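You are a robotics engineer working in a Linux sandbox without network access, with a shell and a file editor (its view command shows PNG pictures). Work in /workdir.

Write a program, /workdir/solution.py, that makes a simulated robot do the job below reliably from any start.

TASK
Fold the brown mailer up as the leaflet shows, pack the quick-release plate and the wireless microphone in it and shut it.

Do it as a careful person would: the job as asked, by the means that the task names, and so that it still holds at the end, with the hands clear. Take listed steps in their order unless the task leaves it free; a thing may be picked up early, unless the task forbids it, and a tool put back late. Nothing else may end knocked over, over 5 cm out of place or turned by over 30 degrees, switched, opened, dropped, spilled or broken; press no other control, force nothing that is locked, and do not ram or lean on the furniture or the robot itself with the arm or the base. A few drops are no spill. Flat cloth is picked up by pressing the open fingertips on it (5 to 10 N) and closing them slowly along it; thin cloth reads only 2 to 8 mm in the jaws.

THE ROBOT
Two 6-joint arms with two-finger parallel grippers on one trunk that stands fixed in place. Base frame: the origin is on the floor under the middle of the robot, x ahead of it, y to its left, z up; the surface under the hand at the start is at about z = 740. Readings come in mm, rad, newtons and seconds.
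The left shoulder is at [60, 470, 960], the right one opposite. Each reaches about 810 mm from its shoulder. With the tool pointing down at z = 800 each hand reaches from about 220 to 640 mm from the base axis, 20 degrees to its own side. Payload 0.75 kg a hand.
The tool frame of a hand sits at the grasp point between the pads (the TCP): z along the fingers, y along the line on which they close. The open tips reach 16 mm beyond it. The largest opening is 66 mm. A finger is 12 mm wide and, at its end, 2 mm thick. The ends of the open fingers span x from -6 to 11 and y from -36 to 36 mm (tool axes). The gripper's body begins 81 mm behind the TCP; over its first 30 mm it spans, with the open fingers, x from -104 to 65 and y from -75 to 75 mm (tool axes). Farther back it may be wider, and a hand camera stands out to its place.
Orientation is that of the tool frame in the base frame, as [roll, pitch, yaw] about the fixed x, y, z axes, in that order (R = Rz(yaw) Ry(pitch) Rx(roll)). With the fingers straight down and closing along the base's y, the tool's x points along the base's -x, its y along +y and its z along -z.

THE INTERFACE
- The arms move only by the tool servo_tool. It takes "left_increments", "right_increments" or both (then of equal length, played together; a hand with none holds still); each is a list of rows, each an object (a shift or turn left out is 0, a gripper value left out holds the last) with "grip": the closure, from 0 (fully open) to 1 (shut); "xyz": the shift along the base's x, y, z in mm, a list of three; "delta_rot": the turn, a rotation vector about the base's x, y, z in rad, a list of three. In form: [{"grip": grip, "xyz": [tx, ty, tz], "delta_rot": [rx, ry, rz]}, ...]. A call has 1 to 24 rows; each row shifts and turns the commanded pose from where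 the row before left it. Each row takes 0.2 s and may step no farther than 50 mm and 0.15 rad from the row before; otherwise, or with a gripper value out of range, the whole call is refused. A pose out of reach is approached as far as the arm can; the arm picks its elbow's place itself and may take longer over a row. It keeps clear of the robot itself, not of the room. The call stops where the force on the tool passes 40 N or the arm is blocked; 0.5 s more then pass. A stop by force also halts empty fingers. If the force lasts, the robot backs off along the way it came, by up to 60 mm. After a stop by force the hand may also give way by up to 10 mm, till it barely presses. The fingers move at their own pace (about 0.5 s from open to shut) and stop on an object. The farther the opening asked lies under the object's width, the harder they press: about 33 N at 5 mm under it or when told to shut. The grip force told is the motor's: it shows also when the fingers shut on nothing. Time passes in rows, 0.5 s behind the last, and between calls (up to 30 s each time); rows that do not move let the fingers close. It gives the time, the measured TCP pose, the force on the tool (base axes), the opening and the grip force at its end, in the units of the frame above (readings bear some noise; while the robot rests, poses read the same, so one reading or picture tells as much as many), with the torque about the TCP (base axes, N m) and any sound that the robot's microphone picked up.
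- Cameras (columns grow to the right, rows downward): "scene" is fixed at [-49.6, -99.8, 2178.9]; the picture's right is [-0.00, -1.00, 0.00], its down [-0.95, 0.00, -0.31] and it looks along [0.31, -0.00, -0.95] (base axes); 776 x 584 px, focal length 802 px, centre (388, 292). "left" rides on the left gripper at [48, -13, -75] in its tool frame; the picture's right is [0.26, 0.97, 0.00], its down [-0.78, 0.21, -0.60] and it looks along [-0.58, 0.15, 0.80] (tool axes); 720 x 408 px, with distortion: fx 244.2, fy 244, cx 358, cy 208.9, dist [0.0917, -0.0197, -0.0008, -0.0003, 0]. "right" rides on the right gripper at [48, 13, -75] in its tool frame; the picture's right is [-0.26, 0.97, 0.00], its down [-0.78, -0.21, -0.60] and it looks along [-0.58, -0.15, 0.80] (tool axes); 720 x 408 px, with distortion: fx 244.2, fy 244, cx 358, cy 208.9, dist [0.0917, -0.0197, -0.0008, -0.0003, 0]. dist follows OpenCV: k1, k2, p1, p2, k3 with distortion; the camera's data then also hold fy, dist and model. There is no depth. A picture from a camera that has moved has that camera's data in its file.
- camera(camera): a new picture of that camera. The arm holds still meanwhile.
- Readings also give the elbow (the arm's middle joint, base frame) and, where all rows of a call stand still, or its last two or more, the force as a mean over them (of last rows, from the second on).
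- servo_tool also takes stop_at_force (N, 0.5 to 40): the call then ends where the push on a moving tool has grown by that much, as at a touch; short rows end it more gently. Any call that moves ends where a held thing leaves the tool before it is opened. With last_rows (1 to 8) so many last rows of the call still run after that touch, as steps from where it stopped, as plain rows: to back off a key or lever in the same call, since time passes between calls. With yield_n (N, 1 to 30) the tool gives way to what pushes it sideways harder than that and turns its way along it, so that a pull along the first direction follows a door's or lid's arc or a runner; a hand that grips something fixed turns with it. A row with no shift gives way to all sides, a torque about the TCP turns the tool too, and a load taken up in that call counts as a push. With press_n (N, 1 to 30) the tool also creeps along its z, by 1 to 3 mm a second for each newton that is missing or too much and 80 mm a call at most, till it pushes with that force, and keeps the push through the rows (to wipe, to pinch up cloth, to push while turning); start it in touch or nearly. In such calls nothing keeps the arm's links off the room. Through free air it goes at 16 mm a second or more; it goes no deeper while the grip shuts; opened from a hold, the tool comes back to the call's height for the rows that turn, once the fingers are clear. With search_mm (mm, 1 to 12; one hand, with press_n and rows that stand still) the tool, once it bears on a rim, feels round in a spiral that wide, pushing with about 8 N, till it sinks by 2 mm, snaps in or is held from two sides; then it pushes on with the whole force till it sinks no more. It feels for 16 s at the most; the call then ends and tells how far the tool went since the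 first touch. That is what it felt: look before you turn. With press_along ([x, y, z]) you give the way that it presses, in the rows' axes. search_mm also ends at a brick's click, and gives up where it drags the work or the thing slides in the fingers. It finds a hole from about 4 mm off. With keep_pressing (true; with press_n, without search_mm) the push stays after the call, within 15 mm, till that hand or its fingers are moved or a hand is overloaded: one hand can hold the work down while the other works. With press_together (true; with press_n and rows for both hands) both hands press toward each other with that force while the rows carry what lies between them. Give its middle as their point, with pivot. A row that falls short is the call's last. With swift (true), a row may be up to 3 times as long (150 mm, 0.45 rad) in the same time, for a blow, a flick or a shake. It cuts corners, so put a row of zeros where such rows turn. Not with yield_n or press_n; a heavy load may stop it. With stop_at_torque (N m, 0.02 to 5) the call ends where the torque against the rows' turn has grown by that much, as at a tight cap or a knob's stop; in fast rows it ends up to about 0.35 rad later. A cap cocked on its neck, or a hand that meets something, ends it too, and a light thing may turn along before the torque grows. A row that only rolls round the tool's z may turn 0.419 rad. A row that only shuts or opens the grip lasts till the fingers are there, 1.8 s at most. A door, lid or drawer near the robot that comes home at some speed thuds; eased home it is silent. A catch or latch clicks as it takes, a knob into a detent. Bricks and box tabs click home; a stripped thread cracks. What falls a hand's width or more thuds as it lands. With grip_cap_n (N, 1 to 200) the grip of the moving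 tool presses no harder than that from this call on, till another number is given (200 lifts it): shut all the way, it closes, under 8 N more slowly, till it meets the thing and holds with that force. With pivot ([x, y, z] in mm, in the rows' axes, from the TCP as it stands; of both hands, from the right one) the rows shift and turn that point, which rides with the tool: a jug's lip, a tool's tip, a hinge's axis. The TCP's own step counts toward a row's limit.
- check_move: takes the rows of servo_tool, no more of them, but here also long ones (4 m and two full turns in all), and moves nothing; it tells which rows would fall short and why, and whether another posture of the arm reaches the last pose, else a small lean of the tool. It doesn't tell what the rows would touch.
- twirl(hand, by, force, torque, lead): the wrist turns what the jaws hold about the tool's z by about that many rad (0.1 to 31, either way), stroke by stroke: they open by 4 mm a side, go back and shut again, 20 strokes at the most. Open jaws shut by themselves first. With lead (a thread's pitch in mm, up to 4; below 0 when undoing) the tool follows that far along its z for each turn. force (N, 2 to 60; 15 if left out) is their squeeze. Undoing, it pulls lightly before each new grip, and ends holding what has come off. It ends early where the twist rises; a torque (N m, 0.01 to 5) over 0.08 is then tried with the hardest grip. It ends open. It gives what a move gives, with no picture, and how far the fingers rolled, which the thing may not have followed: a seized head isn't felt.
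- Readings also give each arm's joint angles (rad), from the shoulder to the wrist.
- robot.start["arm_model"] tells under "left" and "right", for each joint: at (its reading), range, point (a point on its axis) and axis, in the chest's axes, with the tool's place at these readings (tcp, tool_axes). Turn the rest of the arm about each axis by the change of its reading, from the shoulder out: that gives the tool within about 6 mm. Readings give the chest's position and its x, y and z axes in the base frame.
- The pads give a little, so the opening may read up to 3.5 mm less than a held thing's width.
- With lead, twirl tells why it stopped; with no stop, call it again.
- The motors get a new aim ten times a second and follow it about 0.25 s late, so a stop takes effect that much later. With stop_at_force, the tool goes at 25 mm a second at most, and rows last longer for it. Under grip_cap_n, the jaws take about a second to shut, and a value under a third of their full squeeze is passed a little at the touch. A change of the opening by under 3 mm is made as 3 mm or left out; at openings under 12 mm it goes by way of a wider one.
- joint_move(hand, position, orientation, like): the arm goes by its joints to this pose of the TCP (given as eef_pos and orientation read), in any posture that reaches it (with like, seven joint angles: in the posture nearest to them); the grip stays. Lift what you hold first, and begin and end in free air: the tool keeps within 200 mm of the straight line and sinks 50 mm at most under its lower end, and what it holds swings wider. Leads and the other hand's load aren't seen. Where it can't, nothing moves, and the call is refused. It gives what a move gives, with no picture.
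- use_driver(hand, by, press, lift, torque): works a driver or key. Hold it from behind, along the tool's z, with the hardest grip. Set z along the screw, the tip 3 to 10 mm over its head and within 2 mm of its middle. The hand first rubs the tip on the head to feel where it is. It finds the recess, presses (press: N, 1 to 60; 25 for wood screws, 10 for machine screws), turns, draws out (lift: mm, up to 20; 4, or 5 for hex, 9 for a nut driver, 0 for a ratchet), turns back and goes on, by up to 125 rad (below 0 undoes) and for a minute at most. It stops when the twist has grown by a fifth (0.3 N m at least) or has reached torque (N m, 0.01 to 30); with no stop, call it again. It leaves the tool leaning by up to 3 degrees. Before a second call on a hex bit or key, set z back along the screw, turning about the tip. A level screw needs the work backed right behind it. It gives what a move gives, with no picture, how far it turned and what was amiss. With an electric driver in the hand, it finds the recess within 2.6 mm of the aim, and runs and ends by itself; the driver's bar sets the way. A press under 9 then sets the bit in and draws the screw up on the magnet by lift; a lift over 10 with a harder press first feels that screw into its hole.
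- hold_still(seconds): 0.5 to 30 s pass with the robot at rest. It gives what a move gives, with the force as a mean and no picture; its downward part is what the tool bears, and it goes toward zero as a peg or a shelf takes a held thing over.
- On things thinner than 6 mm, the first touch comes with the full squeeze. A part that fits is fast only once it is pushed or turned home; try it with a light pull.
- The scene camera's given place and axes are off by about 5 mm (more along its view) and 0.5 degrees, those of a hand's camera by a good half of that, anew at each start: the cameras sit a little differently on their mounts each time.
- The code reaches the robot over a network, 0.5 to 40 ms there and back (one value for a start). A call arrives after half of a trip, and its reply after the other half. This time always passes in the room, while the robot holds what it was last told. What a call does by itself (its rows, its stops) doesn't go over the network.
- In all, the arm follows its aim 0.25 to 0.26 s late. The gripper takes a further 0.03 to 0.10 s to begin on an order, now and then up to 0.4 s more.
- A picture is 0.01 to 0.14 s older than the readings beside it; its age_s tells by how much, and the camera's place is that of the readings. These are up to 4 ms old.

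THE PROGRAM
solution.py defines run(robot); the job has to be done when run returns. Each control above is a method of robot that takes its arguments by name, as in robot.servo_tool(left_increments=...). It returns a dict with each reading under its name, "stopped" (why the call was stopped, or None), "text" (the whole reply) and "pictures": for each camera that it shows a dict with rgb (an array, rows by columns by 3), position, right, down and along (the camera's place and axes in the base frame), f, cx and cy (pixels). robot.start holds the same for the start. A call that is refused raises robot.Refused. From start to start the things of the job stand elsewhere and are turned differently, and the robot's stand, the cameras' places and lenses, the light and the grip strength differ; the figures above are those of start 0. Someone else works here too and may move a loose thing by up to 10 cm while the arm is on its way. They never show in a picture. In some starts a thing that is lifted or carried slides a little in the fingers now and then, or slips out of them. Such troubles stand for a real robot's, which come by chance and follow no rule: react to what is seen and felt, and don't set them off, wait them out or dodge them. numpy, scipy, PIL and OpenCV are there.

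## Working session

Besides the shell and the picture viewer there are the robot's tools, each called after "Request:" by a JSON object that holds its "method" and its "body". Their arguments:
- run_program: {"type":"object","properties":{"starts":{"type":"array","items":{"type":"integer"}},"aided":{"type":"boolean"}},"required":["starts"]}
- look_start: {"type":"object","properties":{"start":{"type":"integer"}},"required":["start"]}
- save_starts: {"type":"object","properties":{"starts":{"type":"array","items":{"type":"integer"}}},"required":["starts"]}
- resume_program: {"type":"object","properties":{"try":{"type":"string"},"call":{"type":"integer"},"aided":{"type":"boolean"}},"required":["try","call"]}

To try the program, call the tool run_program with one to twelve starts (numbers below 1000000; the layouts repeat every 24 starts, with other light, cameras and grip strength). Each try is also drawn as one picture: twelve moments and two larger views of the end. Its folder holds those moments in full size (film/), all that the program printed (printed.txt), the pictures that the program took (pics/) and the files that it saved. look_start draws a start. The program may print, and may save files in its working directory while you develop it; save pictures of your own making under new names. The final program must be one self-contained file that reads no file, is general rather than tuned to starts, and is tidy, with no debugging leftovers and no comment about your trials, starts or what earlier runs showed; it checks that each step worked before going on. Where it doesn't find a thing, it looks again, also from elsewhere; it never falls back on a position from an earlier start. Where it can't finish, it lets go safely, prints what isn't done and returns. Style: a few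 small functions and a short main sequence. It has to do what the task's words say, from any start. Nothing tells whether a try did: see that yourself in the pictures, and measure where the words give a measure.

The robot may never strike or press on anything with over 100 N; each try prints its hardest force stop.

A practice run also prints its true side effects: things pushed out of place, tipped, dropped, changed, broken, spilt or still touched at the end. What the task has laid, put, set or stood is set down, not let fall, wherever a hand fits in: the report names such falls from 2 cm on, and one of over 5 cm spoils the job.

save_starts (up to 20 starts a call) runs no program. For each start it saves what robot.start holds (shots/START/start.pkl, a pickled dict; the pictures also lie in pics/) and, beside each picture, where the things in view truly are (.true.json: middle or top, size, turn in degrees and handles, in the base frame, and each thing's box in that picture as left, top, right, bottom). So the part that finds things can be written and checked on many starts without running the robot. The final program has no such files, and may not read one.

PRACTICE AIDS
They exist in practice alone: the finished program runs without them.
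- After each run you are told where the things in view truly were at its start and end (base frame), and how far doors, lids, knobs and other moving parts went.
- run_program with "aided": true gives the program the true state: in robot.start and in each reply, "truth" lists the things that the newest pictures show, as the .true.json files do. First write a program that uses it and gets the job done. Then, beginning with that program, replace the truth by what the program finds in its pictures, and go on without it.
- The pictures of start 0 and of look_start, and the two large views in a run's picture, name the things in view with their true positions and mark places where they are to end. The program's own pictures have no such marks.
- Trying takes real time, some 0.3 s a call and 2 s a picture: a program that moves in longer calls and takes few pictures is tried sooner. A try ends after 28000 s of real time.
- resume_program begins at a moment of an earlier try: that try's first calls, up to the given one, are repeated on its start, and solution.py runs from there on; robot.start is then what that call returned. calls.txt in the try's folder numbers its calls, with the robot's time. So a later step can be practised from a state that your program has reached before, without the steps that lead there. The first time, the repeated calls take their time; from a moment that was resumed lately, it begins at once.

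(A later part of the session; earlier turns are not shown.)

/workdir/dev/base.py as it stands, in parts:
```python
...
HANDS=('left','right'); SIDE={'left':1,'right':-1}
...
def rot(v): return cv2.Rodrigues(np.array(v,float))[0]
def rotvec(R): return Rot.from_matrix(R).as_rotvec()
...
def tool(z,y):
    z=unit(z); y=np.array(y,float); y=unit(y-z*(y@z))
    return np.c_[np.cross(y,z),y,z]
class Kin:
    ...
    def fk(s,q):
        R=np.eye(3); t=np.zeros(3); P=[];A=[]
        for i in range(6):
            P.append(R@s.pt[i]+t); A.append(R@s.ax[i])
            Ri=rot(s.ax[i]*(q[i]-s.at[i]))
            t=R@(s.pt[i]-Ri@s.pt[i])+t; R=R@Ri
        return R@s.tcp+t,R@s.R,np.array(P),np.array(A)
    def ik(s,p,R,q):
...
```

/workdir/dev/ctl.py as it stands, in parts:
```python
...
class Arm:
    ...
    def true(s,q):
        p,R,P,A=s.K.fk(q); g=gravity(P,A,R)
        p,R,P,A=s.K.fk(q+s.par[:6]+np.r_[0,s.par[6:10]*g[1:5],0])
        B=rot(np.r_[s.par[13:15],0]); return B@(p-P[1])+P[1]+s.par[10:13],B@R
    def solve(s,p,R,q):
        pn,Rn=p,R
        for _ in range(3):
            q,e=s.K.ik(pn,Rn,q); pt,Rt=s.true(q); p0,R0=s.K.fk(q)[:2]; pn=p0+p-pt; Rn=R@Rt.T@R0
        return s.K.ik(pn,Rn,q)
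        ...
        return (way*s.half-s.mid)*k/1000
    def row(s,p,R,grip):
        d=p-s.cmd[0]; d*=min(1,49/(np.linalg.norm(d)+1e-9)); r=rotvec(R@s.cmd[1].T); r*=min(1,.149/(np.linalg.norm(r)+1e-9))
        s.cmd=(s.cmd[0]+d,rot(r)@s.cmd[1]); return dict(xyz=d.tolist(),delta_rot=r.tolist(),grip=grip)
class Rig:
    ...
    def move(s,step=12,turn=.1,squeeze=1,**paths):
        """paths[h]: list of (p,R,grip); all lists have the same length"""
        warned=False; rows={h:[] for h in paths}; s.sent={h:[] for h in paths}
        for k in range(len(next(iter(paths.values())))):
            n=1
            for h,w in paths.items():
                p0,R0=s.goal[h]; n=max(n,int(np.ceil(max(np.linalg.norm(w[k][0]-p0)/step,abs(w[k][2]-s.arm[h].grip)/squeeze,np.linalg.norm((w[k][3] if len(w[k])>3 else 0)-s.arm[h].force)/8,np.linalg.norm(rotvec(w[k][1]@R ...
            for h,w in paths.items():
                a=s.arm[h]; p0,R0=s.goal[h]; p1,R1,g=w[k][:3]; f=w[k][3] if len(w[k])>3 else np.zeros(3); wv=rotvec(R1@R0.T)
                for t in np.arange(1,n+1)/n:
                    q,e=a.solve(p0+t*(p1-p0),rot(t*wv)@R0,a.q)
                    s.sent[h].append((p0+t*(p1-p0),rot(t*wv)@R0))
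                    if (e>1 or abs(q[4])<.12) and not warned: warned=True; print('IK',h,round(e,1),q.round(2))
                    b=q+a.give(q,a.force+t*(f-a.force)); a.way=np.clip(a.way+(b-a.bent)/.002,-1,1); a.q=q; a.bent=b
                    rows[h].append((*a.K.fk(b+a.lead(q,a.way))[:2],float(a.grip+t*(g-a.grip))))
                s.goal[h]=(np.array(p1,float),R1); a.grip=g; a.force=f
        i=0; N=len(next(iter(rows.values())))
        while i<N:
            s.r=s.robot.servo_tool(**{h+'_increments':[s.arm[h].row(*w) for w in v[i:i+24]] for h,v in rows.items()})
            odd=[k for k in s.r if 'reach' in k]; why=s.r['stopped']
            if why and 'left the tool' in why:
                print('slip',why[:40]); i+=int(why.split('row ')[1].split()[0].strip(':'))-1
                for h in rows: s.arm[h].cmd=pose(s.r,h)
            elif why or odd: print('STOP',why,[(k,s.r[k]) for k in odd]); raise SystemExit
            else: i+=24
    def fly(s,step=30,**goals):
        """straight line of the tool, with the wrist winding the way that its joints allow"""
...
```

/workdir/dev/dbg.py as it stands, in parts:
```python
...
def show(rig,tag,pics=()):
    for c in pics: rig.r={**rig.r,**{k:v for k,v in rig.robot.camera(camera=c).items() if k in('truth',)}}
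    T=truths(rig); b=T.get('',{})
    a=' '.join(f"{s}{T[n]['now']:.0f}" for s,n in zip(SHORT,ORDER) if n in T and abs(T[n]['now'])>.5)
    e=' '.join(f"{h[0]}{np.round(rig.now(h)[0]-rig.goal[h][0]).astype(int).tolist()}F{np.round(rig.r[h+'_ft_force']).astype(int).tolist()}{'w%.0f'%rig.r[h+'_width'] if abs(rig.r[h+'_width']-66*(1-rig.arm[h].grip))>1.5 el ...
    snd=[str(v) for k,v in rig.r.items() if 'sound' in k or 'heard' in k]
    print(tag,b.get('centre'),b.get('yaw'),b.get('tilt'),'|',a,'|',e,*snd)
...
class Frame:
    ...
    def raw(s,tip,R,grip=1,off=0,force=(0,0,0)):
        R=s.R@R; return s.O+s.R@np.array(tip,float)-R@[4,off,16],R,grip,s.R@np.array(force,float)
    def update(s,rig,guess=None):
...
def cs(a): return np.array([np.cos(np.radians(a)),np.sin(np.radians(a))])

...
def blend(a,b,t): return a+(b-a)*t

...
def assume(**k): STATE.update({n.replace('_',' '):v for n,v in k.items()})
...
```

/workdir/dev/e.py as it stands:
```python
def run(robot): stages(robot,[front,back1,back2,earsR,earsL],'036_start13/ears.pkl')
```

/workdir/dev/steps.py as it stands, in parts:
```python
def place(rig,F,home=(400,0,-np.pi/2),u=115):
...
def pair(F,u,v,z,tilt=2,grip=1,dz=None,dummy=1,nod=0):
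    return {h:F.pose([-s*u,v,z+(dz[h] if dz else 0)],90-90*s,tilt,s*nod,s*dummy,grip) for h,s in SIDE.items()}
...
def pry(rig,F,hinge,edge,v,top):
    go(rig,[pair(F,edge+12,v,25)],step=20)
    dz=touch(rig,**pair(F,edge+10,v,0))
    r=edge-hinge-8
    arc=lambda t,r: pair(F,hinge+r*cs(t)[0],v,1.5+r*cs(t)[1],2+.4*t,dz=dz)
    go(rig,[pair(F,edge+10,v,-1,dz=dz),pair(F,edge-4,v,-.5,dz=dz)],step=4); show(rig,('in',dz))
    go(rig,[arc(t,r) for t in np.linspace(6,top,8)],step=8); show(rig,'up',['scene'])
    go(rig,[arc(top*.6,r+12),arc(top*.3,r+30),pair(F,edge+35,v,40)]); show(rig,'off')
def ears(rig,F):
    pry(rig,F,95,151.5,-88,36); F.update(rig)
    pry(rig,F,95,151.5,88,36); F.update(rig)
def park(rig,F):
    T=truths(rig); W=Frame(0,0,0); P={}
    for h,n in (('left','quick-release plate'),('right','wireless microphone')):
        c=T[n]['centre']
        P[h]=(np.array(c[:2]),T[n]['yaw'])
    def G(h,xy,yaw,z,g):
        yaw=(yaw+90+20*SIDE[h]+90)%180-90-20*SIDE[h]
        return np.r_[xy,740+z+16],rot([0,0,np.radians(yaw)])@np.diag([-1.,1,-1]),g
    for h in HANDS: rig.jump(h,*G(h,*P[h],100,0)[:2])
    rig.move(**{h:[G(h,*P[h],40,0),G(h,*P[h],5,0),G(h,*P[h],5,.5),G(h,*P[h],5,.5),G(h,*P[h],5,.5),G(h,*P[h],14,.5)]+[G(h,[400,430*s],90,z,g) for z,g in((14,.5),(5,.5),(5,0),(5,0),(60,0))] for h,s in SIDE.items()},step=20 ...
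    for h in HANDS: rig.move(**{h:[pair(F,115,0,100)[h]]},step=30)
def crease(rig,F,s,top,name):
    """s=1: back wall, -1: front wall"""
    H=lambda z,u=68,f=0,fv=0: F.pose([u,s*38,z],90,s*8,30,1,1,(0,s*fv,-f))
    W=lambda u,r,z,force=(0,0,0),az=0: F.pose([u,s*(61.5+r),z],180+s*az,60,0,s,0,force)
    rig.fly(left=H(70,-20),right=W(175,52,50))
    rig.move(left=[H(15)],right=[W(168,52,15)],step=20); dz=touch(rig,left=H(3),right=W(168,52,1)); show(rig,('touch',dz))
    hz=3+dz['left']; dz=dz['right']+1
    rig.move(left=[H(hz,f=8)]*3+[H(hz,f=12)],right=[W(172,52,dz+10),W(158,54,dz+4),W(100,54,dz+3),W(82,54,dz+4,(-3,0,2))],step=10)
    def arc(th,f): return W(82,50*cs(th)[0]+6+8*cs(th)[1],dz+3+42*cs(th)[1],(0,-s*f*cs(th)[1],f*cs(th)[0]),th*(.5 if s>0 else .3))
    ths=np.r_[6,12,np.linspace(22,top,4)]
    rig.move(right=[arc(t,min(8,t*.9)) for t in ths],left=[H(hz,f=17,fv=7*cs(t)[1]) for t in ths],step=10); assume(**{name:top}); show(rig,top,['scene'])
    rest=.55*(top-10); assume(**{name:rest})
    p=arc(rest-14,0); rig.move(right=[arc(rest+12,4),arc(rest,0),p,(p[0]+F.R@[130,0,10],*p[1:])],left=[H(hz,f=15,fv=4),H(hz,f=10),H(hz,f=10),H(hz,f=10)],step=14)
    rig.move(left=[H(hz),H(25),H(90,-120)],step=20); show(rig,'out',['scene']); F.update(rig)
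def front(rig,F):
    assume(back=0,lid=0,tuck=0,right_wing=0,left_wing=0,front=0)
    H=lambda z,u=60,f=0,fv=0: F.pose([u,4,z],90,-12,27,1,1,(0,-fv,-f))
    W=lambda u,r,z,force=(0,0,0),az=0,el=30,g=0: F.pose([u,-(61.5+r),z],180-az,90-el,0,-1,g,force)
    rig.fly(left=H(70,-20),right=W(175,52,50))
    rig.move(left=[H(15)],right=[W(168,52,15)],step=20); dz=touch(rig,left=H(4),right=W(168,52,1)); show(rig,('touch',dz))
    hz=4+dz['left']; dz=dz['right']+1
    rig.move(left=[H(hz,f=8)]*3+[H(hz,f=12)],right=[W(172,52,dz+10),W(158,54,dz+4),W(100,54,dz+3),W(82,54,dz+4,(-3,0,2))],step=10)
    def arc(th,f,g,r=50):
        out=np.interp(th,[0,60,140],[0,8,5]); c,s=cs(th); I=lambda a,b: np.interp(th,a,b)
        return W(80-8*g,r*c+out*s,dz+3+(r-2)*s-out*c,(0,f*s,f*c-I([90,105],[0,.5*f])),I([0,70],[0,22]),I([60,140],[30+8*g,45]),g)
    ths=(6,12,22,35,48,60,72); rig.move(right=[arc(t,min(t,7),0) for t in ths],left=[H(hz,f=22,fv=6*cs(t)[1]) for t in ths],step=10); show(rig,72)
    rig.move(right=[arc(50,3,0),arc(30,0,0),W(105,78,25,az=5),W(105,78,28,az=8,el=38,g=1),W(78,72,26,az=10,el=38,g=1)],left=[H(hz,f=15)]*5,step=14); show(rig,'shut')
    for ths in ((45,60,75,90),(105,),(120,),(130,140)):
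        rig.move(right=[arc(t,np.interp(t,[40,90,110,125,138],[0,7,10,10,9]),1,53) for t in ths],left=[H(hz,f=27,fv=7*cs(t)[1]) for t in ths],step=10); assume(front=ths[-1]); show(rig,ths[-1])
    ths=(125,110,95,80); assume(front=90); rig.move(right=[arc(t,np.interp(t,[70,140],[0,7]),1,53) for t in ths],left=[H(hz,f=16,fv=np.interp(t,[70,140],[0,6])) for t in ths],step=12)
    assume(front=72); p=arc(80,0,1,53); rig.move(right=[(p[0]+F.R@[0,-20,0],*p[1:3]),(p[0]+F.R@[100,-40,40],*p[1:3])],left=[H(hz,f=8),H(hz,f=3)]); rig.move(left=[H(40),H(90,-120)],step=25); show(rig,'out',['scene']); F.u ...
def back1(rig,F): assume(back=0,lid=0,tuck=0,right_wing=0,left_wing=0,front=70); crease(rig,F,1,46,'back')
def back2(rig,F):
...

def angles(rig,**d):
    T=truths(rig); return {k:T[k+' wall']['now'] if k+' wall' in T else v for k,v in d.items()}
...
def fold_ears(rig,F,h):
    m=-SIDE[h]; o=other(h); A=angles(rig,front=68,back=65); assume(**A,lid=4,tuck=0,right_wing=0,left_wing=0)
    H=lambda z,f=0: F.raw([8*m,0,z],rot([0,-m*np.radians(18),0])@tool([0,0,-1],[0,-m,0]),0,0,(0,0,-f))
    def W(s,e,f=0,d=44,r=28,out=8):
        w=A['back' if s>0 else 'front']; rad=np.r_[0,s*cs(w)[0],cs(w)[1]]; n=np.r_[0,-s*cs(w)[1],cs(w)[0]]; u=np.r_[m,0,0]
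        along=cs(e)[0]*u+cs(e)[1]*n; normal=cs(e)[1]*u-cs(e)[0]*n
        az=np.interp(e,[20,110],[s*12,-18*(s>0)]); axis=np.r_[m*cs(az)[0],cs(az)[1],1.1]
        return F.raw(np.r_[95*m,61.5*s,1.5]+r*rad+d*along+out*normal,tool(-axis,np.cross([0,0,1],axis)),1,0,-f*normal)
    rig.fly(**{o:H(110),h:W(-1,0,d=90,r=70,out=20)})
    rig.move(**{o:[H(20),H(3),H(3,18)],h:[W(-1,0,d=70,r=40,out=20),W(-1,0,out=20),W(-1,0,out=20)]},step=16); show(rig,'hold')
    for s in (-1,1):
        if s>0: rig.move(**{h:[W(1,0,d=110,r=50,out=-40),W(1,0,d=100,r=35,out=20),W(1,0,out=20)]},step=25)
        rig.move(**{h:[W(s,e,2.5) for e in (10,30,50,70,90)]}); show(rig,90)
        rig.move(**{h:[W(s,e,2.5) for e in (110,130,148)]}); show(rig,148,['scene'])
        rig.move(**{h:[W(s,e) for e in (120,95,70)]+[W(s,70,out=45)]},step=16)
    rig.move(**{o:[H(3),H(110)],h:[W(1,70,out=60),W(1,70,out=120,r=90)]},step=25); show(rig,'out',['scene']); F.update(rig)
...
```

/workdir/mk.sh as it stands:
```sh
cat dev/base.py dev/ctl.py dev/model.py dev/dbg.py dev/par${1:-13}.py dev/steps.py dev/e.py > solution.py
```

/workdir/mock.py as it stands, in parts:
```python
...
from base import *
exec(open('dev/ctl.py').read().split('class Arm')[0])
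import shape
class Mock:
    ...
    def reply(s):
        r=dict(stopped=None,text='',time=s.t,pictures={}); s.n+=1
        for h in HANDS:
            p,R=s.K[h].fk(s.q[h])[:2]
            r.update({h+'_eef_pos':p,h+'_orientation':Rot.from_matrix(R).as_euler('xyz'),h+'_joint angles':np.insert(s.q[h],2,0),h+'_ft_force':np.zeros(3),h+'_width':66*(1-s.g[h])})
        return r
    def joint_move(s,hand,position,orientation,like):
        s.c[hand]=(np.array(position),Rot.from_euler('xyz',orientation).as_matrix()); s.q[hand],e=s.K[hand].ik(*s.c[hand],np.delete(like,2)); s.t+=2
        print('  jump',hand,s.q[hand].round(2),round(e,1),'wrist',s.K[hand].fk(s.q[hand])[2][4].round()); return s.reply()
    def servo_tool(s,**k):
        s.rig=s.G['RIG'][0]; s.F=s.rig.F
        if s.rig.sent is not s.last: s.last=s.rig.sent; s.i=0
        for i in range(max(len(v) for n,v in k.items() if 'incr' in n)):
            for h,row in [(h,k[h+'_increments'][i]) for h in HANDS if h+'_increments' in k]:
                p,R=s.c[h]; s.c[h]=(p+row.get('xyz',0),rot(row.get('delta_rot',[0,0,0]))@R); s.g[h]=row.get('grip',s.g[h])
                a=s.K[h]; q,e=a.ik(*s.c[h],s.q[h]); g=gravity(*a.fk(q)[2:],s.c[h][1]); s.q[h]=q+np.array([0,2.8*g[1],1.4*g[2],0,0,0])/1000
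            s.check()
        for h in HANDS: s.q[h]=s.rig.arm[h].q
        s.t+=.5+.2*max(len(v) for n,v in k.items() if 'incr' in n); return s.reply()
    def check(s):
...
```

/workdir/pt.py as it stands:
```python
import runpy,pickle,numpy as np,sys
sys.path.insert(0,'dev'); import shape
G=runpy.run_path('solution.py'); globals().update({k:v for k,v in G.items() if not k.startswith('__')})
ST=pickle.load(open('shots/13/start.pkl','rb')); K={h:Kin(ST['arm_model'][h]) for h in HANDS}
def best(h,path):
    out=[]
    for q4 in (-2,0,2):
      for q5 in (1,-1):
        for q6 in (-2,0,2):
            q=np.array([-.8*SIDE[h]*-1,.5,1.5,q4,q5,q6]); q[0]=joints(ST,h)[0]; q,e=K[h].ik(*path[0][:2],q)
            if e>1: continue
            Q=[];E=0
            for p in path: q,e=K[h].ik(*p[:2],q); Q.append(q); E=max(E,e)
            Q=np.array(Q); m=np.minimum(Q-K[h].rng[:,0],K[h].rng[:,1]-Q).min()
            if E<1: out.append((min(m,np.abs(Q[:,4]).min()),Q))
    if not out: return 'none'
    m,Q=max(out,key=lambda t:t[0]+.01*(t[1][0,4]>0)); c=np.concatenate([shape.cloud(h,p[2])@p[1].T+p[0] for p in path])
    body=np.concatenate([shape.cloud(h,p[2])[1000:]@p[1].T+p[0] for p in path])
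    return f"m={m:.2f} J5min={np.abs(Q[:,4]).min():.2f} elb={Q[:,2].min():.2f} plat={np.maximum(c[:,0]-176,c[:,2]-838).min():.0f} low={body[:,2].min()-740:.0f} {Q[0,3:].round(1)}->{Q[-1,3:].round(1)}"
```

```bash
cd /workdir && cat > t8.py <<'E'
from pt import *
def W(s,th,e,m=1,d=22,r=28):
    eps=np.interp(th,[15,35,60,90,115,138],[40,32,15,0,-8,-17])
    rad=np.r_[0,s*cs(th)[0],cs(th)[1]]; n=np.r_[0,-s*cs(th)[1],cs(th)[0]]; u=np.r_[m,0,0]
    along=cs(eps)[0]*u+cs(eps)[1]*n; normal=cs(eps)[1]*u-cs(eps)[0]*n
    return F.raw(np.r_[95*m,61.5*s,1.5]+r*rad+d*along,tool(-cs(e)[0]*along-cs(e)[1]*rad,-s*normal),1,0)
for s,x in ((-1,400),(-1,430),(1,430),(1,400),(1,370)):
  F=Frame(x,0,-np.pi/2)
  for e in (26,32):
    for t0 in (15,25): print(s,x,e,t0,best('right',[W(s,t,e) for t in range(t0,142,5)]))
E
python3 t8.py
```

```text
-1 400 26 15 m=0.48 J5min=0.56 elb=1.96 plat=-7 low=4 [-0.5 -0.6 -1.4]->[-1.6 -1.   1.5]
-1 400 26 25 m=0.48 J5min=0.59 elb=1.96 plat=9 low=4 [-0.8 -0.6 -1. ]->[-1.6 -1.   1.5]
-1 400 32 15 m=0.48 J5min=0.54 elb=1.88 plat=-16 low=10 [-0.2 -0.6 -1.6]->[-1.7 -1.   1.7]
-1 400 32 25 m=0.48 J5min=0.54 elb=1.88 plat=1 low=10 [-0.6 -0.5 -1.2]->[-1.7 -1.   1.7]
-1 430 26 15 m=0.44 J5min=0.53 elb=1.84 plat=12 low=4 [-0.7 -0.5 -1.3]->[-1.6 -1.   1.6]
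-1 430 26 25 m=0.44 J5min=0.57 elb=1.84 plat=32 low=4 [-1.  -0.6 -0.9]->[-1.6 -1.   1.6]
-1 430 32 15 m=0.43 J5min=0.51 elb=1.76 plat=3 low=10 [-0.3 -0.5 -1.6]->[-1.8 -1.   1.7]
-1 430 32 25 m=0.43 J5min=0.51 elb=1.76 plat=21 low=10 [-0.7 -0.5 -1.1]->[-1.8 -1.   1.7]
1 430 26 15 m=0.13 J5min=0.83 elb=0.97 plat=167 low=4 [-2.2 -1.2  2.8]->[-1.3 -0.8 -0.4]
1 430 26 25 m=0.24 J5min=0.83 elb=1.17 plat=167 low=4 [-2.2 -1.1  2.6]->[-1.3 -0.8 -0.4]
1 430 32 15 m=0.02 J5min=0.71 elb=0.73 plat=157 low=10 [-2.3 -1.4  2.9]->[-1.2 -0.7 -0.4]
1 430 32 25 m=0.16 J5min=0.71 elb=1.00 plat=157 low=10 [-2.2 -1.2  2.7]->[-1.2 -0.7 -0.4]
1 400 26 15 m=0.23 J5min=0.83 elb=1.18 plat=137 low=4 [-2.2 -1.2  2.7]->[-1.2 -0.8 -0.5]
1 400 26 25 m=0.32 J5min=0.83 elb=1.35 plat=137 low=4 [-2.1 -1.   2.5]->[-1.2 -0.8 -0.5]
1 400 32 15 m=0.15 J5min=0.73 elb=1.01 plat=127 low=10 [-2.3 -1.3  2.8]->[-1.1 -0.7 -0.6]
1 400 32 25 m=0.26 J5min=0.73 elb=1.21 plat=127 low=10 [-2.2 -1.2  2.6]->[-1.1 -0.7 -0.6]
1 370 26 15 m=0.32 J5min=0.85 elb=1.36 plat=107 low=4 [-2.2 -1.1  2.7]->[-1.1 -0.8 -0.6]
1 370 26 25 m=0.39 J5min=0.85 elb=1.51 plat=107 low=4 [-2.  -1.   2.4]->[-1.1 -0.8 -0.6]
1 370 32 15 m=0.25 J5min=0.75 elb=1.21 plat=97 low=10 [-2.2 -1.2  2.8]->[-1.  -0.7 -0.7]
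1 370 32 25 m=0.34 J5min=0.75 elb=1.38 plat=97 low=10 [-2.2 -1.1  2.5]->[-1.  -0.7 -0.7]
```

```bash
cd /workdir && python3 - <<'E'
s=open('dev/ctl.py').read()
s+='''    def standby(s,h,R): return np.array([340,340*SIDE[h],1090])+200*R[:,2],R
    def rest(s,*hands):
        s.move(step=40,**{h:[(*s.standby(h,s.goal[h][1]),s.arm[h].grip)] for h in hands or HANDS})
    def enter(s,**paths):
        """from standby to the first pose of each path, in the posture that leaves the joints most room along it"""
        for h,path in paths.items():
            a=s.arm[h]; path=[s.standby(h,path[0][1])]+list(path); options=[]
            for bend in (1,-1):
                for roll in (-2,0,2):
                    for twist in (-1.5,1.5):
                        q,e=a.solve(*path[0],np.r_[a.q[:3],twist,bend,roll])
                        if e<1 and all(np.abs(q-o[1]).max()>.1 for o in options): options.append((a.room(path,q)-.02*np.abs(q-a.q).sum(),q))
            room,q=max(options,key=lambda o:o[0])
            if room<0: print('NO ROOM',h,round(room,2))
            s.swing(h,q)
        s.move(step=40,**{h:[path[0]] for h,path in paths.items()})
    def swing(s,h,q,parts=1):
        a=s.arm[h]; p,R=a.K.fk(q)[:2]
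        try: s.r=s.robot.joint_move(hand=h,position=p.tolist(),orientation=Rot.from_matrix(R).as_euler('xyz').tolist(),like=np.insert(q,2,0).tolist())
        except s.robot.Refused as e:
            print('refused',str(e)[:150])
            if parts>4: raise
            s.swing(h,(a.q+q)/2,parts*2); s.swing(h,q,parts*2); return
        a.way=np.sign(q-a.q); a.q=a.bent=q; a.force=np.zeros(3); a.cmd=(p,R); s.goal[h]=a.true(q)
'''
s=s.replace("    def row(s,p,R,grip):",'''    def room(s,path,q):
        least=.5
        for a,b in zip(path,path[1:]):
            for t in (.34,.67,1):
                q,e=s.K.ik(blend(a[0],b[0],t),rot(t*rotvec(b[1]@a[1].T))@a[1],q)
                least=min(least,abs(q[4])-.1,(q-s.K.rng[:,0]).min(),(s.K.rng[:,1]-q).min()-.01*e)
                if e>1: return least-1
        return least
    def row(s,p,R,grip):''')
s=s.replace("odd=[k for k in s.r if 'reach' in k]; why=s.r['stopped']","odd=[k for k in s.r if 'reach' in k]; why=s.r['stopped']; news(s.r)")
open('dev/ctl.py','w').write(s)
open('dev/dbg.py','a').write('''
def news(r):
    for k,v in r.items():
        if not k.startswith(('left_','right_','chest')) and k not in('stopped','text','time','pictures','truth'): print('NEWS',k,str(v)[:160])
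''')
s=open('mock.py').read()
a=s.index("    def joint_move"); b=s.index("    def servo_tool")
s=s[:a]+'''    def joint_move(s,hand,position,orientation,like):
        s.rig=s.G['RIG'][0]; s.F=s.rig.F; q0=s.q[hand]
        s.c[hand]=(np.array(position),Rot.from_euler('xyz',orientation).as_matrix()); q1,e=s.K[hand].ik(*s.c[hand],np.delete(like,2)); s.t+=2
        s.rig.sent={hand:[s.K[hand].fk(q0+(q1-q0)*t)[:2] for t in np.linspace(0,1,12)]}; s.i=0; s.q[hand]=q1
        for _ in range(12): s.check()
        return s.reply()
'''+s[b:]
open('mock.py','w').write(s)
s=open('dev/steps.py').read()
a=s.index("def crease"); b=s.index("def angles")
open('dev/old_walls.py','w').write(s[a:b])
s=s[:a]+'''def ears(rig,F):
    pry(rig,F,95,151.5,-88,92); F.update(rig)
    pry(rig,F,95,151.5,88,92); F.update(rig); rig.move(**{h:[p] for h,p in pair(F,190,88,130).items()},step=30); rig.rest()
def wall(rig,F,s,e=30):
    name='back' if s>0 else 'front'; assume(**{name:0},lid=0,tuck=0,right_wing=0,left_wing=0)
    def W(h,th,gap=0,back=0,f=0,actual=None,eps=None):
        m=-SIDE[h]; u=np.r_[m,0,0]
        def frame(th,eps):
            rad=np.r_[0,s*cs(th)[0],cs(th)[1]]; n=np.r_[0,-s*cs(th)[1],cs(th)[0]]
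            return rad,cs(eps)[0]*u+cs(eps)[1]*n,cs(eps)[1]*u-cs(eps)[0]*n
        if eps is None: eps=np.interp(th,[22,35,60,90,115,138],[42,34,15,0,-8,-17])
        rad,along,normal=frame(th,eps); out=cs(e)[0]*along+cs(e)[1]*rad
        if actual: rad,along,_=frame(*actual)
        return F.raw(np.r_[95*m,61.5*s,1.5]+26*rad+20*along+back*out,tool(-out,-s*m*normal),1-gap/66,0,(0,0,-f))
    both=lambda *P,**k: rig.move(**{h:[W(h,*p) for p in P] for h in HANDS},**k)
    rig.enter(**{h:[W(h,22,34,90,0,(0,48))]+[W(h,t) for t in range(22,142,15)] for h in HANDS})
    both((22,34,45,0,(0,48)),(22,34,0,0,(0,52))); show(rig,'in',['right'])
    both((22,0),(22,0),(22,0),squeeze=.15); show(rig,'pinch')
    for ths in ((35,48),(60,75,90),(105,120),(130,140)):
        assume(**{name:ths[0]}); both(*[(t,0,0,3) for t in ths]); show(rig,ths[-1],['scene'])
    both(*[(t,0,0,2,None,eps) for t,eps in((125,-12),(110,-6),(95,0),(80,0),(68,0))],(68,30,0,0,None,0),(68,30,70,0,None,0)); assume(**{name:68}); rig.rest(); show(rig,'out',['scene']); F.update(rig)
def front(rig,F): wall(rig,F,-1)
def back(rig,F): wall(rig,F,1)
def home(rig,F): place(rig,F,(412,0,-np.pi/2))
'''+s[b:]
a=s.index("def ears(rig,F):\n    pry(rig,F,95,151.5,-88,36)"); b=s.index("def park")
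s=s[:a]+s[b:]
s=s.replace("rig.fly(**{o:H(110),h:W(-1,0,d=90,r=70,out=20)})","rig.enter(**{o:[H(110),H(3)],h:[W(-1,0,d=90,r=70,out=20),W(-1,0),W(-1,140),W(1,0),W(1,140)]})")
s=s.replace("step=25); show(rig,'out',['scene']); F.update(rig)\ndef earsR","step=25); rig.rest(); show(rig,'out',['scene']); F.update(rig)\ndef earsR")
open('dev/steps.py','w').write(s)
E
echo "def run(robot): stages(robot,[home,ears,front,back,earsR,earsL],'031_start13/park.pkl')" > dev/e.py; sh mk.sh; python3 mock.py | grep -v update | head -40
```

```text
## home call 10 t 8.2
## ears call 22 t 32.00000000000001
in platl=2 platr=2 [-0.7 -0.4 -1.2] [-0.7 -0.4 -1.2]
pinch platl=6 platr=6 [-0.8 -0.4 -1.1] [-0.8 -0.4 -1.1]
140 lowl=6 lowr=6 [-1.8 -1.   1.7] [-1.7 -1.   1.7]
out lowl=8 lowr=8 [-1.7 -0.8  0.7] [-1.7 -0.8  0.8]
## front call 33 t 54.50000000000001
120 lowl=14 lowr=14 [-1.5 -0.8  0.1] [-1.4 -0.8  0.1]
140 lowl=6 lowr=6 [-1.3 -0.7 -0.5] [-1.2 -0.7 -0.4]
out lowl=10 lowr=10 [-1.9 -1.1  1.5] [-1.9 -1.1  1.6]
## back call 44 t 78.00000000000001
## earsR call 57 t 106.7
## earsL call 70 t 135.4
time 135 calls 65
```

```bash
cd /workdir; ls; ls dev; cat mk.sh
```

```text
L.pkl
S.pkl
crop.py
dev
geo.py
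maps.py
mk.sh
mkpar.py
mock.py
pics
pt.py
runs
shots
solution.py
start0
t1.py
t2.py
t3.py
t4.py
t5.py
t6.py
t7.py
t8.py
tr.py
v
base.py
cal.py
cam.py
ctl.py
dbg.py
e.py
e_back.py
e_front.py
fit.py
flat.py
kin.py
model.py
old_walls.py
par13.py
shape.py
steps.py
cat dev/base.py dev/ctl.py dev/model.py dev/dbg.py dev/par${1:-13}.py dev/steps.py dev/e.py > solution.py
```

```bash
cd /workdir; cat dev/base.py dev/ctl.py dev/model.py
```

```text
import numpy as np, pickle, time, cv2
from scipy.spatial.transform import Rotation as Rot
HANDS=('left','right'); SIDE={'left':1,'right':-1}
def unit(v):
    v=np.array(v,float); return v/np.linalg.norm(v)
def rot(v): return cv2.Rodrigues(np.array(v,float))[0]
def rotvec(R): return Rot.from_matrix(R).as_rotvec()
def pose(r,h): return np.array(r[h+'_eef_pos']), Rot.from_euler('xyz',r[h+'_orientation']).as_matrix()
def joints(r,h): return np.array(r[h+'_joint angles'])[[0,1,3,4,5,6]]
def tool(z,y):
    z=unit(z); y=np.array(y,float); y=unit(y-z*(y@z))
    return np.c_[np.cross(y,z),y,z]
class Kin:
    def __init__(s,m,chest=np.array([0,0,960.])):
        k=[0,1,3,4,5,6]
        s.at=np.array(m['at'])[k]; s.ax=np.array(m['axis'])[k]; s.pt=np.array(m['point'])[k]+chest
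        s.ax/=np.linalg.norm(s.ax,axis=1)[:,None]
        s.rng=np.array(m['range'])[k]; s.tcp=np.array(m['tcp'])+chest
        s.R=Rot.from_matrix(np.array(m['tool_axes']).T).as_matrix()
    def fk(s,q):
        R=np.eye(3); t=np.zeros(3); P=[];A=[]
        for i in range(6):
            P.append(R@s.pt[i]+t); A.append(R@s.ax[i])
            Ri=rot(s.ax[i]*(q[i]-s.at[i]))
            t=R@(s.pt[i]-Ri@s.pt[i])+t; R=R@Ri
        return R@s.tcp+t,R@s.R,np.array(P),np.array(A)
    def ik(s,p,R,q):
        q=np.array(q,float)
        for _ in range(60):
            p0,R0,P,A=s.fk(q); e=np.r_[p-p0,200*rotvec(R@R0.T)]
            if np.abs(e).max()<.02: break
            J=np.r_[np.cross(A,p0-P).T,200*A.T]
            dq=np.linalg.solve(J.T@J+25*np.eye(6),J.T@e); dq*=min(1,.4/np.abs(dq).max())
            q=np.clip(q+dq,s.rng[:,0],s.rng[:,1])
        return q,np.abs(e).max()
def gravity(P,A,R):
    parts=[(.8,(P[1]+P[2])/2,1),(.35,(P[2]+P[3])/2,2),(.4,(P[3]+P[4])/2,3),(.1,(P[4]+P[5])/2,4),(.85,P[4]+R[:,2]*110-R[:,0]*15,5)]
    t=np.zeros(6)
    for m,c,j in parts:
        t[:j+1]+=np.einsum('ij,ij->i',A[:j+1],np.cross(c-P[:j+1],[0,0,-9.81e-3*m]))
    return t
class Arm:
    def __init__(s,h,start):
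        s.h=h; s.K=Kin(start['arm_model'][h]); s.par=np.zeros(15)
        s.cmd=pose(start,h); s.q=joints(start,h); s.way=np.zeros(6); s.grip=0.; s.force=np.zeros(3); s.bent=s.q
        s.mid=np.array([0,2.8,1.4,0,0,0]); s.half=np.array([3.7,2.6,3.2,3.5,5,3.5])
    def true(s,q):
        p,R,P,A=s.K.fk(q); g=gravity(P,A,R)
        p,R,P,A=s.K.fk(q+s.par[:6]+np.r_[0,s.par[6:10]*g[1:5],0])
        B=rot(np.r_[s.par[13:15],0]); return B@(p-P[1])+P[1]+s.par[10:13],B@R
    def solve(s,p,R,q):
        pn,Rn=p,R
        for _ in range(3):
            q,e=s.K.ik(pn,Rn,q); pt,Rt=s.true(q); p0,R0=s.K.fk(q)[:2]; pn=p0+p-pt; Rn=R@Rt.T@R0
        return s.K.ik(pn,Rn,q)
    def give(s,q,force):
        p,R,P,A=s.K.fk(q); return np.array([7,2.8,3.3,10,11,10])*(np.cross(A,p+12*R[:,2]-P)@force)/1e6
    def lead(s,q,way):
        p,R,P,A=s.K.fk(q); g=gravity(P,A,R); k=np.array([1,g[1],g[2],1,1,1])
        return (way*s.half-s.mid)*k/1000
    def room(s,path,q):
        least=.5
        for a,b in zip(path,path[1:]):
            for t in (.34,.67,1):
                q,e=s.K.ik(blend(a[0],b[0],t),rot(t*rotvec(b[1]@a[1].T))@a[1],q)
                least=min(least,abs(q[4])-.1,(q-s.K.rng[:,0]).min(),(s.K.rng[:,1]-q).min()-.01*e)
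                if e>1: return least-1
        return least
    def row(s,p,R,grip):
        d=p-s.cmd[0]; d*=min(1,49/(np.linalg.norm(d)+1e-9)); r=rotvec(R@s.cmd[1].T); r*=min(1,.149/(np.linalg.norm(r)+1e-9))
        s.cmd=(s.cmd[0]+d,rot(r)@s.cmd[1]); return dict(xyz=d.tolist(),delta_rot=r.tolist(),grip=grip)
class Rig:
    def __init__(s,robot):
        s.robot=robot; s.r=robot.start; s.arm={h:Arm(h,robot.start) for h in HANDS}; s.goal={}; s.log=[]
        for h in HANDS: s.goal[h]=s.now(h)
    def reading(s,h): return s.arm[h].K.ik(*pose(s.r,h),joints(s.r,h))[0]
    def now(s,h): return s.arm[h].true(s.reading(h))
    def jump(s,h,p,R,like=None):
        a=s.arm[h]; q,e=a.solve(np.array(p,float),R,a.q if like is None else like); pn,Rn=a.K.fk(q)[:2]
        s.r=s.robot.joint_move(hand=h,position=pn.tolist(),orientation=Rot.from_matrix(Rn).as_euler('xyz').tolist(),like=np.insert(q,2,0).tolist())
        a.way=np.sign(q-a.q); a.q=a.bent=q; a.force=np.zeros(3); a.cmd=(pn,Rn); s.goal[h]=(np.array(p,float),R)
    def move(s,step=12,turn=.1,squeeze=1,**paths):
        """paths[h]: list of (p,R,grip); all lists have the same length"""
        warned=False; rows={h:[] for h in paths}; s.sent={h:[] for h in paths}
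        for k in range(len(next(iter(paths.values())))):
            n=1
            for h,w in paths.items():
                p0,R0=s.goal[h]; n=max(n,int(np.ceil(max(np.linalg.norm(w[k][0]-p0)/step,abs(w[k][2]-s.arm[h].grip)/squeeze,np.linalg.norm((w[k][3] if len(w[k])>3 else 0)-s.arm[h].force)/8,np.linalg.norm(rotvec(w[k][1]@R0.T))/turn))))
            for h,w in paths.items():
                a=s.arm[h]; p0,R0=s.goal[h]; p1,R1,g=w[k][:3]; f=w[k][3] if len(w[k])>3 else np.zeros(3); wv=rotvec(R1@R0.T)
                for t in np.arange(1,n+1)/n:
                    q,e=a.solve(p0+t*(p1-p0),rot(t*wv)@R0,a.q)
                    s.sent[h].append((p0+t*(p1-p0),rot(t*wv)@R0))
                    if (e>1 or abs(q[4])<.12) and not warned: warned=True; print('IK',h,round(e,1),q.round(2))
                    b=q+a.give(q,a.force+t*(f-a.force)); a.way=np.clip(a.way+(b-a.bent)/.002,-1,1); a.q=q; a.bent=b
                    rows[h].append((*a.K.fk(b+a.lead(q,a.way))[:2],float(a.grip+t*(g-a.grip))))
                s.goal[h]=(np.array(p1,float),R1); a.grip=g; a.force=f
        i=0; N=len(next(iter(rows.values())))
        while i<N:
            s.r=s.robot.servo_tool(**{h+'_increments':[s.arm[h].row(*w) for w in v[i:i+24]] for h,v in rows.items()})
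            odd=[k for k in s.r if 'reach' in k]; why=s.r['stopped']; news(s.r)
            if why and 'left the tool' in why:
                print('slip',why[:40]); i+=int(why.split('row ')[1].split()[0].strip(':'))-1
                for h in rows: s.arm[h].cmd=pose(s.r,h)
            elif why or odd: print('STOP',why,[(k,s.r[k]) for k in odd]); raise SystemExit
            else: i+=24
    def fly(s,step=30,**goals):
        """straight line of the tool, with the wrist winding the way that its joints allow"""
        ends={}
        for h,g in goals.items():
            a=s.arm[h]; tries=[a.solve(g[0],g[1],np.r_[a.q[:3],0,1.2,roll]) for roll in (-2,0,2)]
            ends[h]=min(tries,key=lambda t:t[1]*10+np.abs(t[0]-a.q).sum()+40*max(0,abs(t[0][5])-2.7))[0]
        n=max(2,int(max(np.abs(ends[h]-s.arm[h].q).max() for h in goals)/.25)+1)
        s.move(step=step,turn=.145,**{h:[(blend(s.goal[h][0],g[0],t),s.arm[h].true(blend(s.arm[h].q,ends[h],t))[1],blend(s.arm[h].grip,g[2],t)) for t in np.arange(1,n)/n]+[g] for h,g in goals.items()})
    def standby(s,h,R): return np.array([340,340*SIDE[h],1090])+200*R[:,2],R
    def rest(s,*hands):
        s.move(step=40,**{h:[(*s.standby(h,s.goal[h][1]),s.arm[h].grip)] for h in hands or HANDS})
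    def enter(s,**paths):
        """from standby to the first pose of each path, in the posture that leaves the joints most room along it"""
        for h,path in paths.items():
            a=s.arm[h]; path=[s.standby(h,path[0][1])]+list(path); options=[]
            for bend in (1,-1):
                for roll in (-2,0,2):
                    for twist in (-1.5,1.5):
                        q,e=a.solve(*path[0],np.r_[a.q[:3],twist,bend,roll])
                        if e<1 and all(np.abs(q-o[1]).max()>.1 for o in options): options.append((a.room(path,q)-.02*np.abs(q-a.q).sum(),q))
            room,q=max(options,key=lambda o:o[0])
            if room<0: print('NO ROOM',h,round(room,2))
            s.swing(h,q)
        s.move(step=40,**{h:[path[0]] for h,path in paths.items()})
    def swing(s,h,q,parts=1):
        a=s.arm[h]; p,R=a.K.fk(q)[:2]
        try: s.r=s.robot.joint_move(hand=h,position=p.tolist(),orientation=Rot.from_matrix(R).as_euler('xyz').tolist(),like=np.insert(q,2,0).tolist())
        except s.robot.Refused as e:
            print('refused',str(e)[:150])
            if parts>4: raise
            s.swing(h,(a.q+q)/2,parts*2); s.swing(h,q,parts*2); return
        a.way=np.sign(q-a.q); a.q=a.bent=q; a.force=np.zeros(3); a.cmd=(p,R); s.goal[h]=a.true(q)
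def mirrored(half): return half+[(-u,v) for u,v in half[::-1] if u]
def blank_panels():
    """name: (parent, point on the hinge, hinge axis, outline when flat)"""
    P={'base':(None,(0,0),(1,0),mirrored([(98.2,61.5),(98.2,-61.5)])),
       'front':('base',(0,-61.5),(-1,0),mirrored([(95,-61.5),(95,-124.3),(10,-124.3),(7,-117.2),(0,-114.3)])),
       'back':('base',(0,61.5),(1,0),mirrored([(95,124.5),(95,61.5)])),
       'lid':('back',(0,124.5),(1,0),mirrored([(87.3,244.3),(87.3,124.5)])),
       'tuck':('lid',(0,244.3),(1,0),mirrored([(61,301.7),(69,300),(75.5,295.5),(79.8,289),(81.3,281),(81.3,244.3)]))}
    ear=[(95,124),(128,120),(151.5,106),(151.5,68),(148.5,65.3),(95,65.3)]
    for side,s in (('left',-1),('right',1)):
        for name,parent,hinge,outline in (
            ('front ear','front',95,[(u,-v) for u,v in ear[::-1]]),('back ear','back',95,ear),
            ('wing','lid',87.3,[(87.3,237.3),(140.2,219),(140.2,176),(130,161.5),(120.5,150),(108.5,137),(98,130),(87.3,127)]),
            ('outer','base',98.2,[(98.2,63.5),(161.3,63.5),(161.3,-63.5),(98.2,-63.5)]),
            ('top',side+' outer',161.3,[(161.3,59),(168,59),(168,-59),(161.3,-59)]),
            ('inner',side+' top',168,[(168,59),(228,55),(228,45),(231,43),(231,23),(228,21),(228,-21),(231,-23),(231,-43),(228,-45),(228,-55),(168,-59)])):
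            P[side+' '+name]=(parent,(s*hinge,0),(0,-s),[(s*u,v) for u,v in outline[::s]])
    return P
PANELS=blank_panels()
def folded(angles):
    """name: (R, t) that takes flat (u, v, height over the middle of the card) into the blank's frame"""
    T={None:(np.eye(3),np.array([0,0,1.5]))}
    for name,(parent,point,axis,_) in PANELS.items():
        R0,t0=T[parent]; c=np.r_[point,0]; R=rot(np.r_[axis,0]*np.radians(angles.get(name,0)))
        T[name]=(R0@R,t0+R0@(c-R@c))
    return T
```

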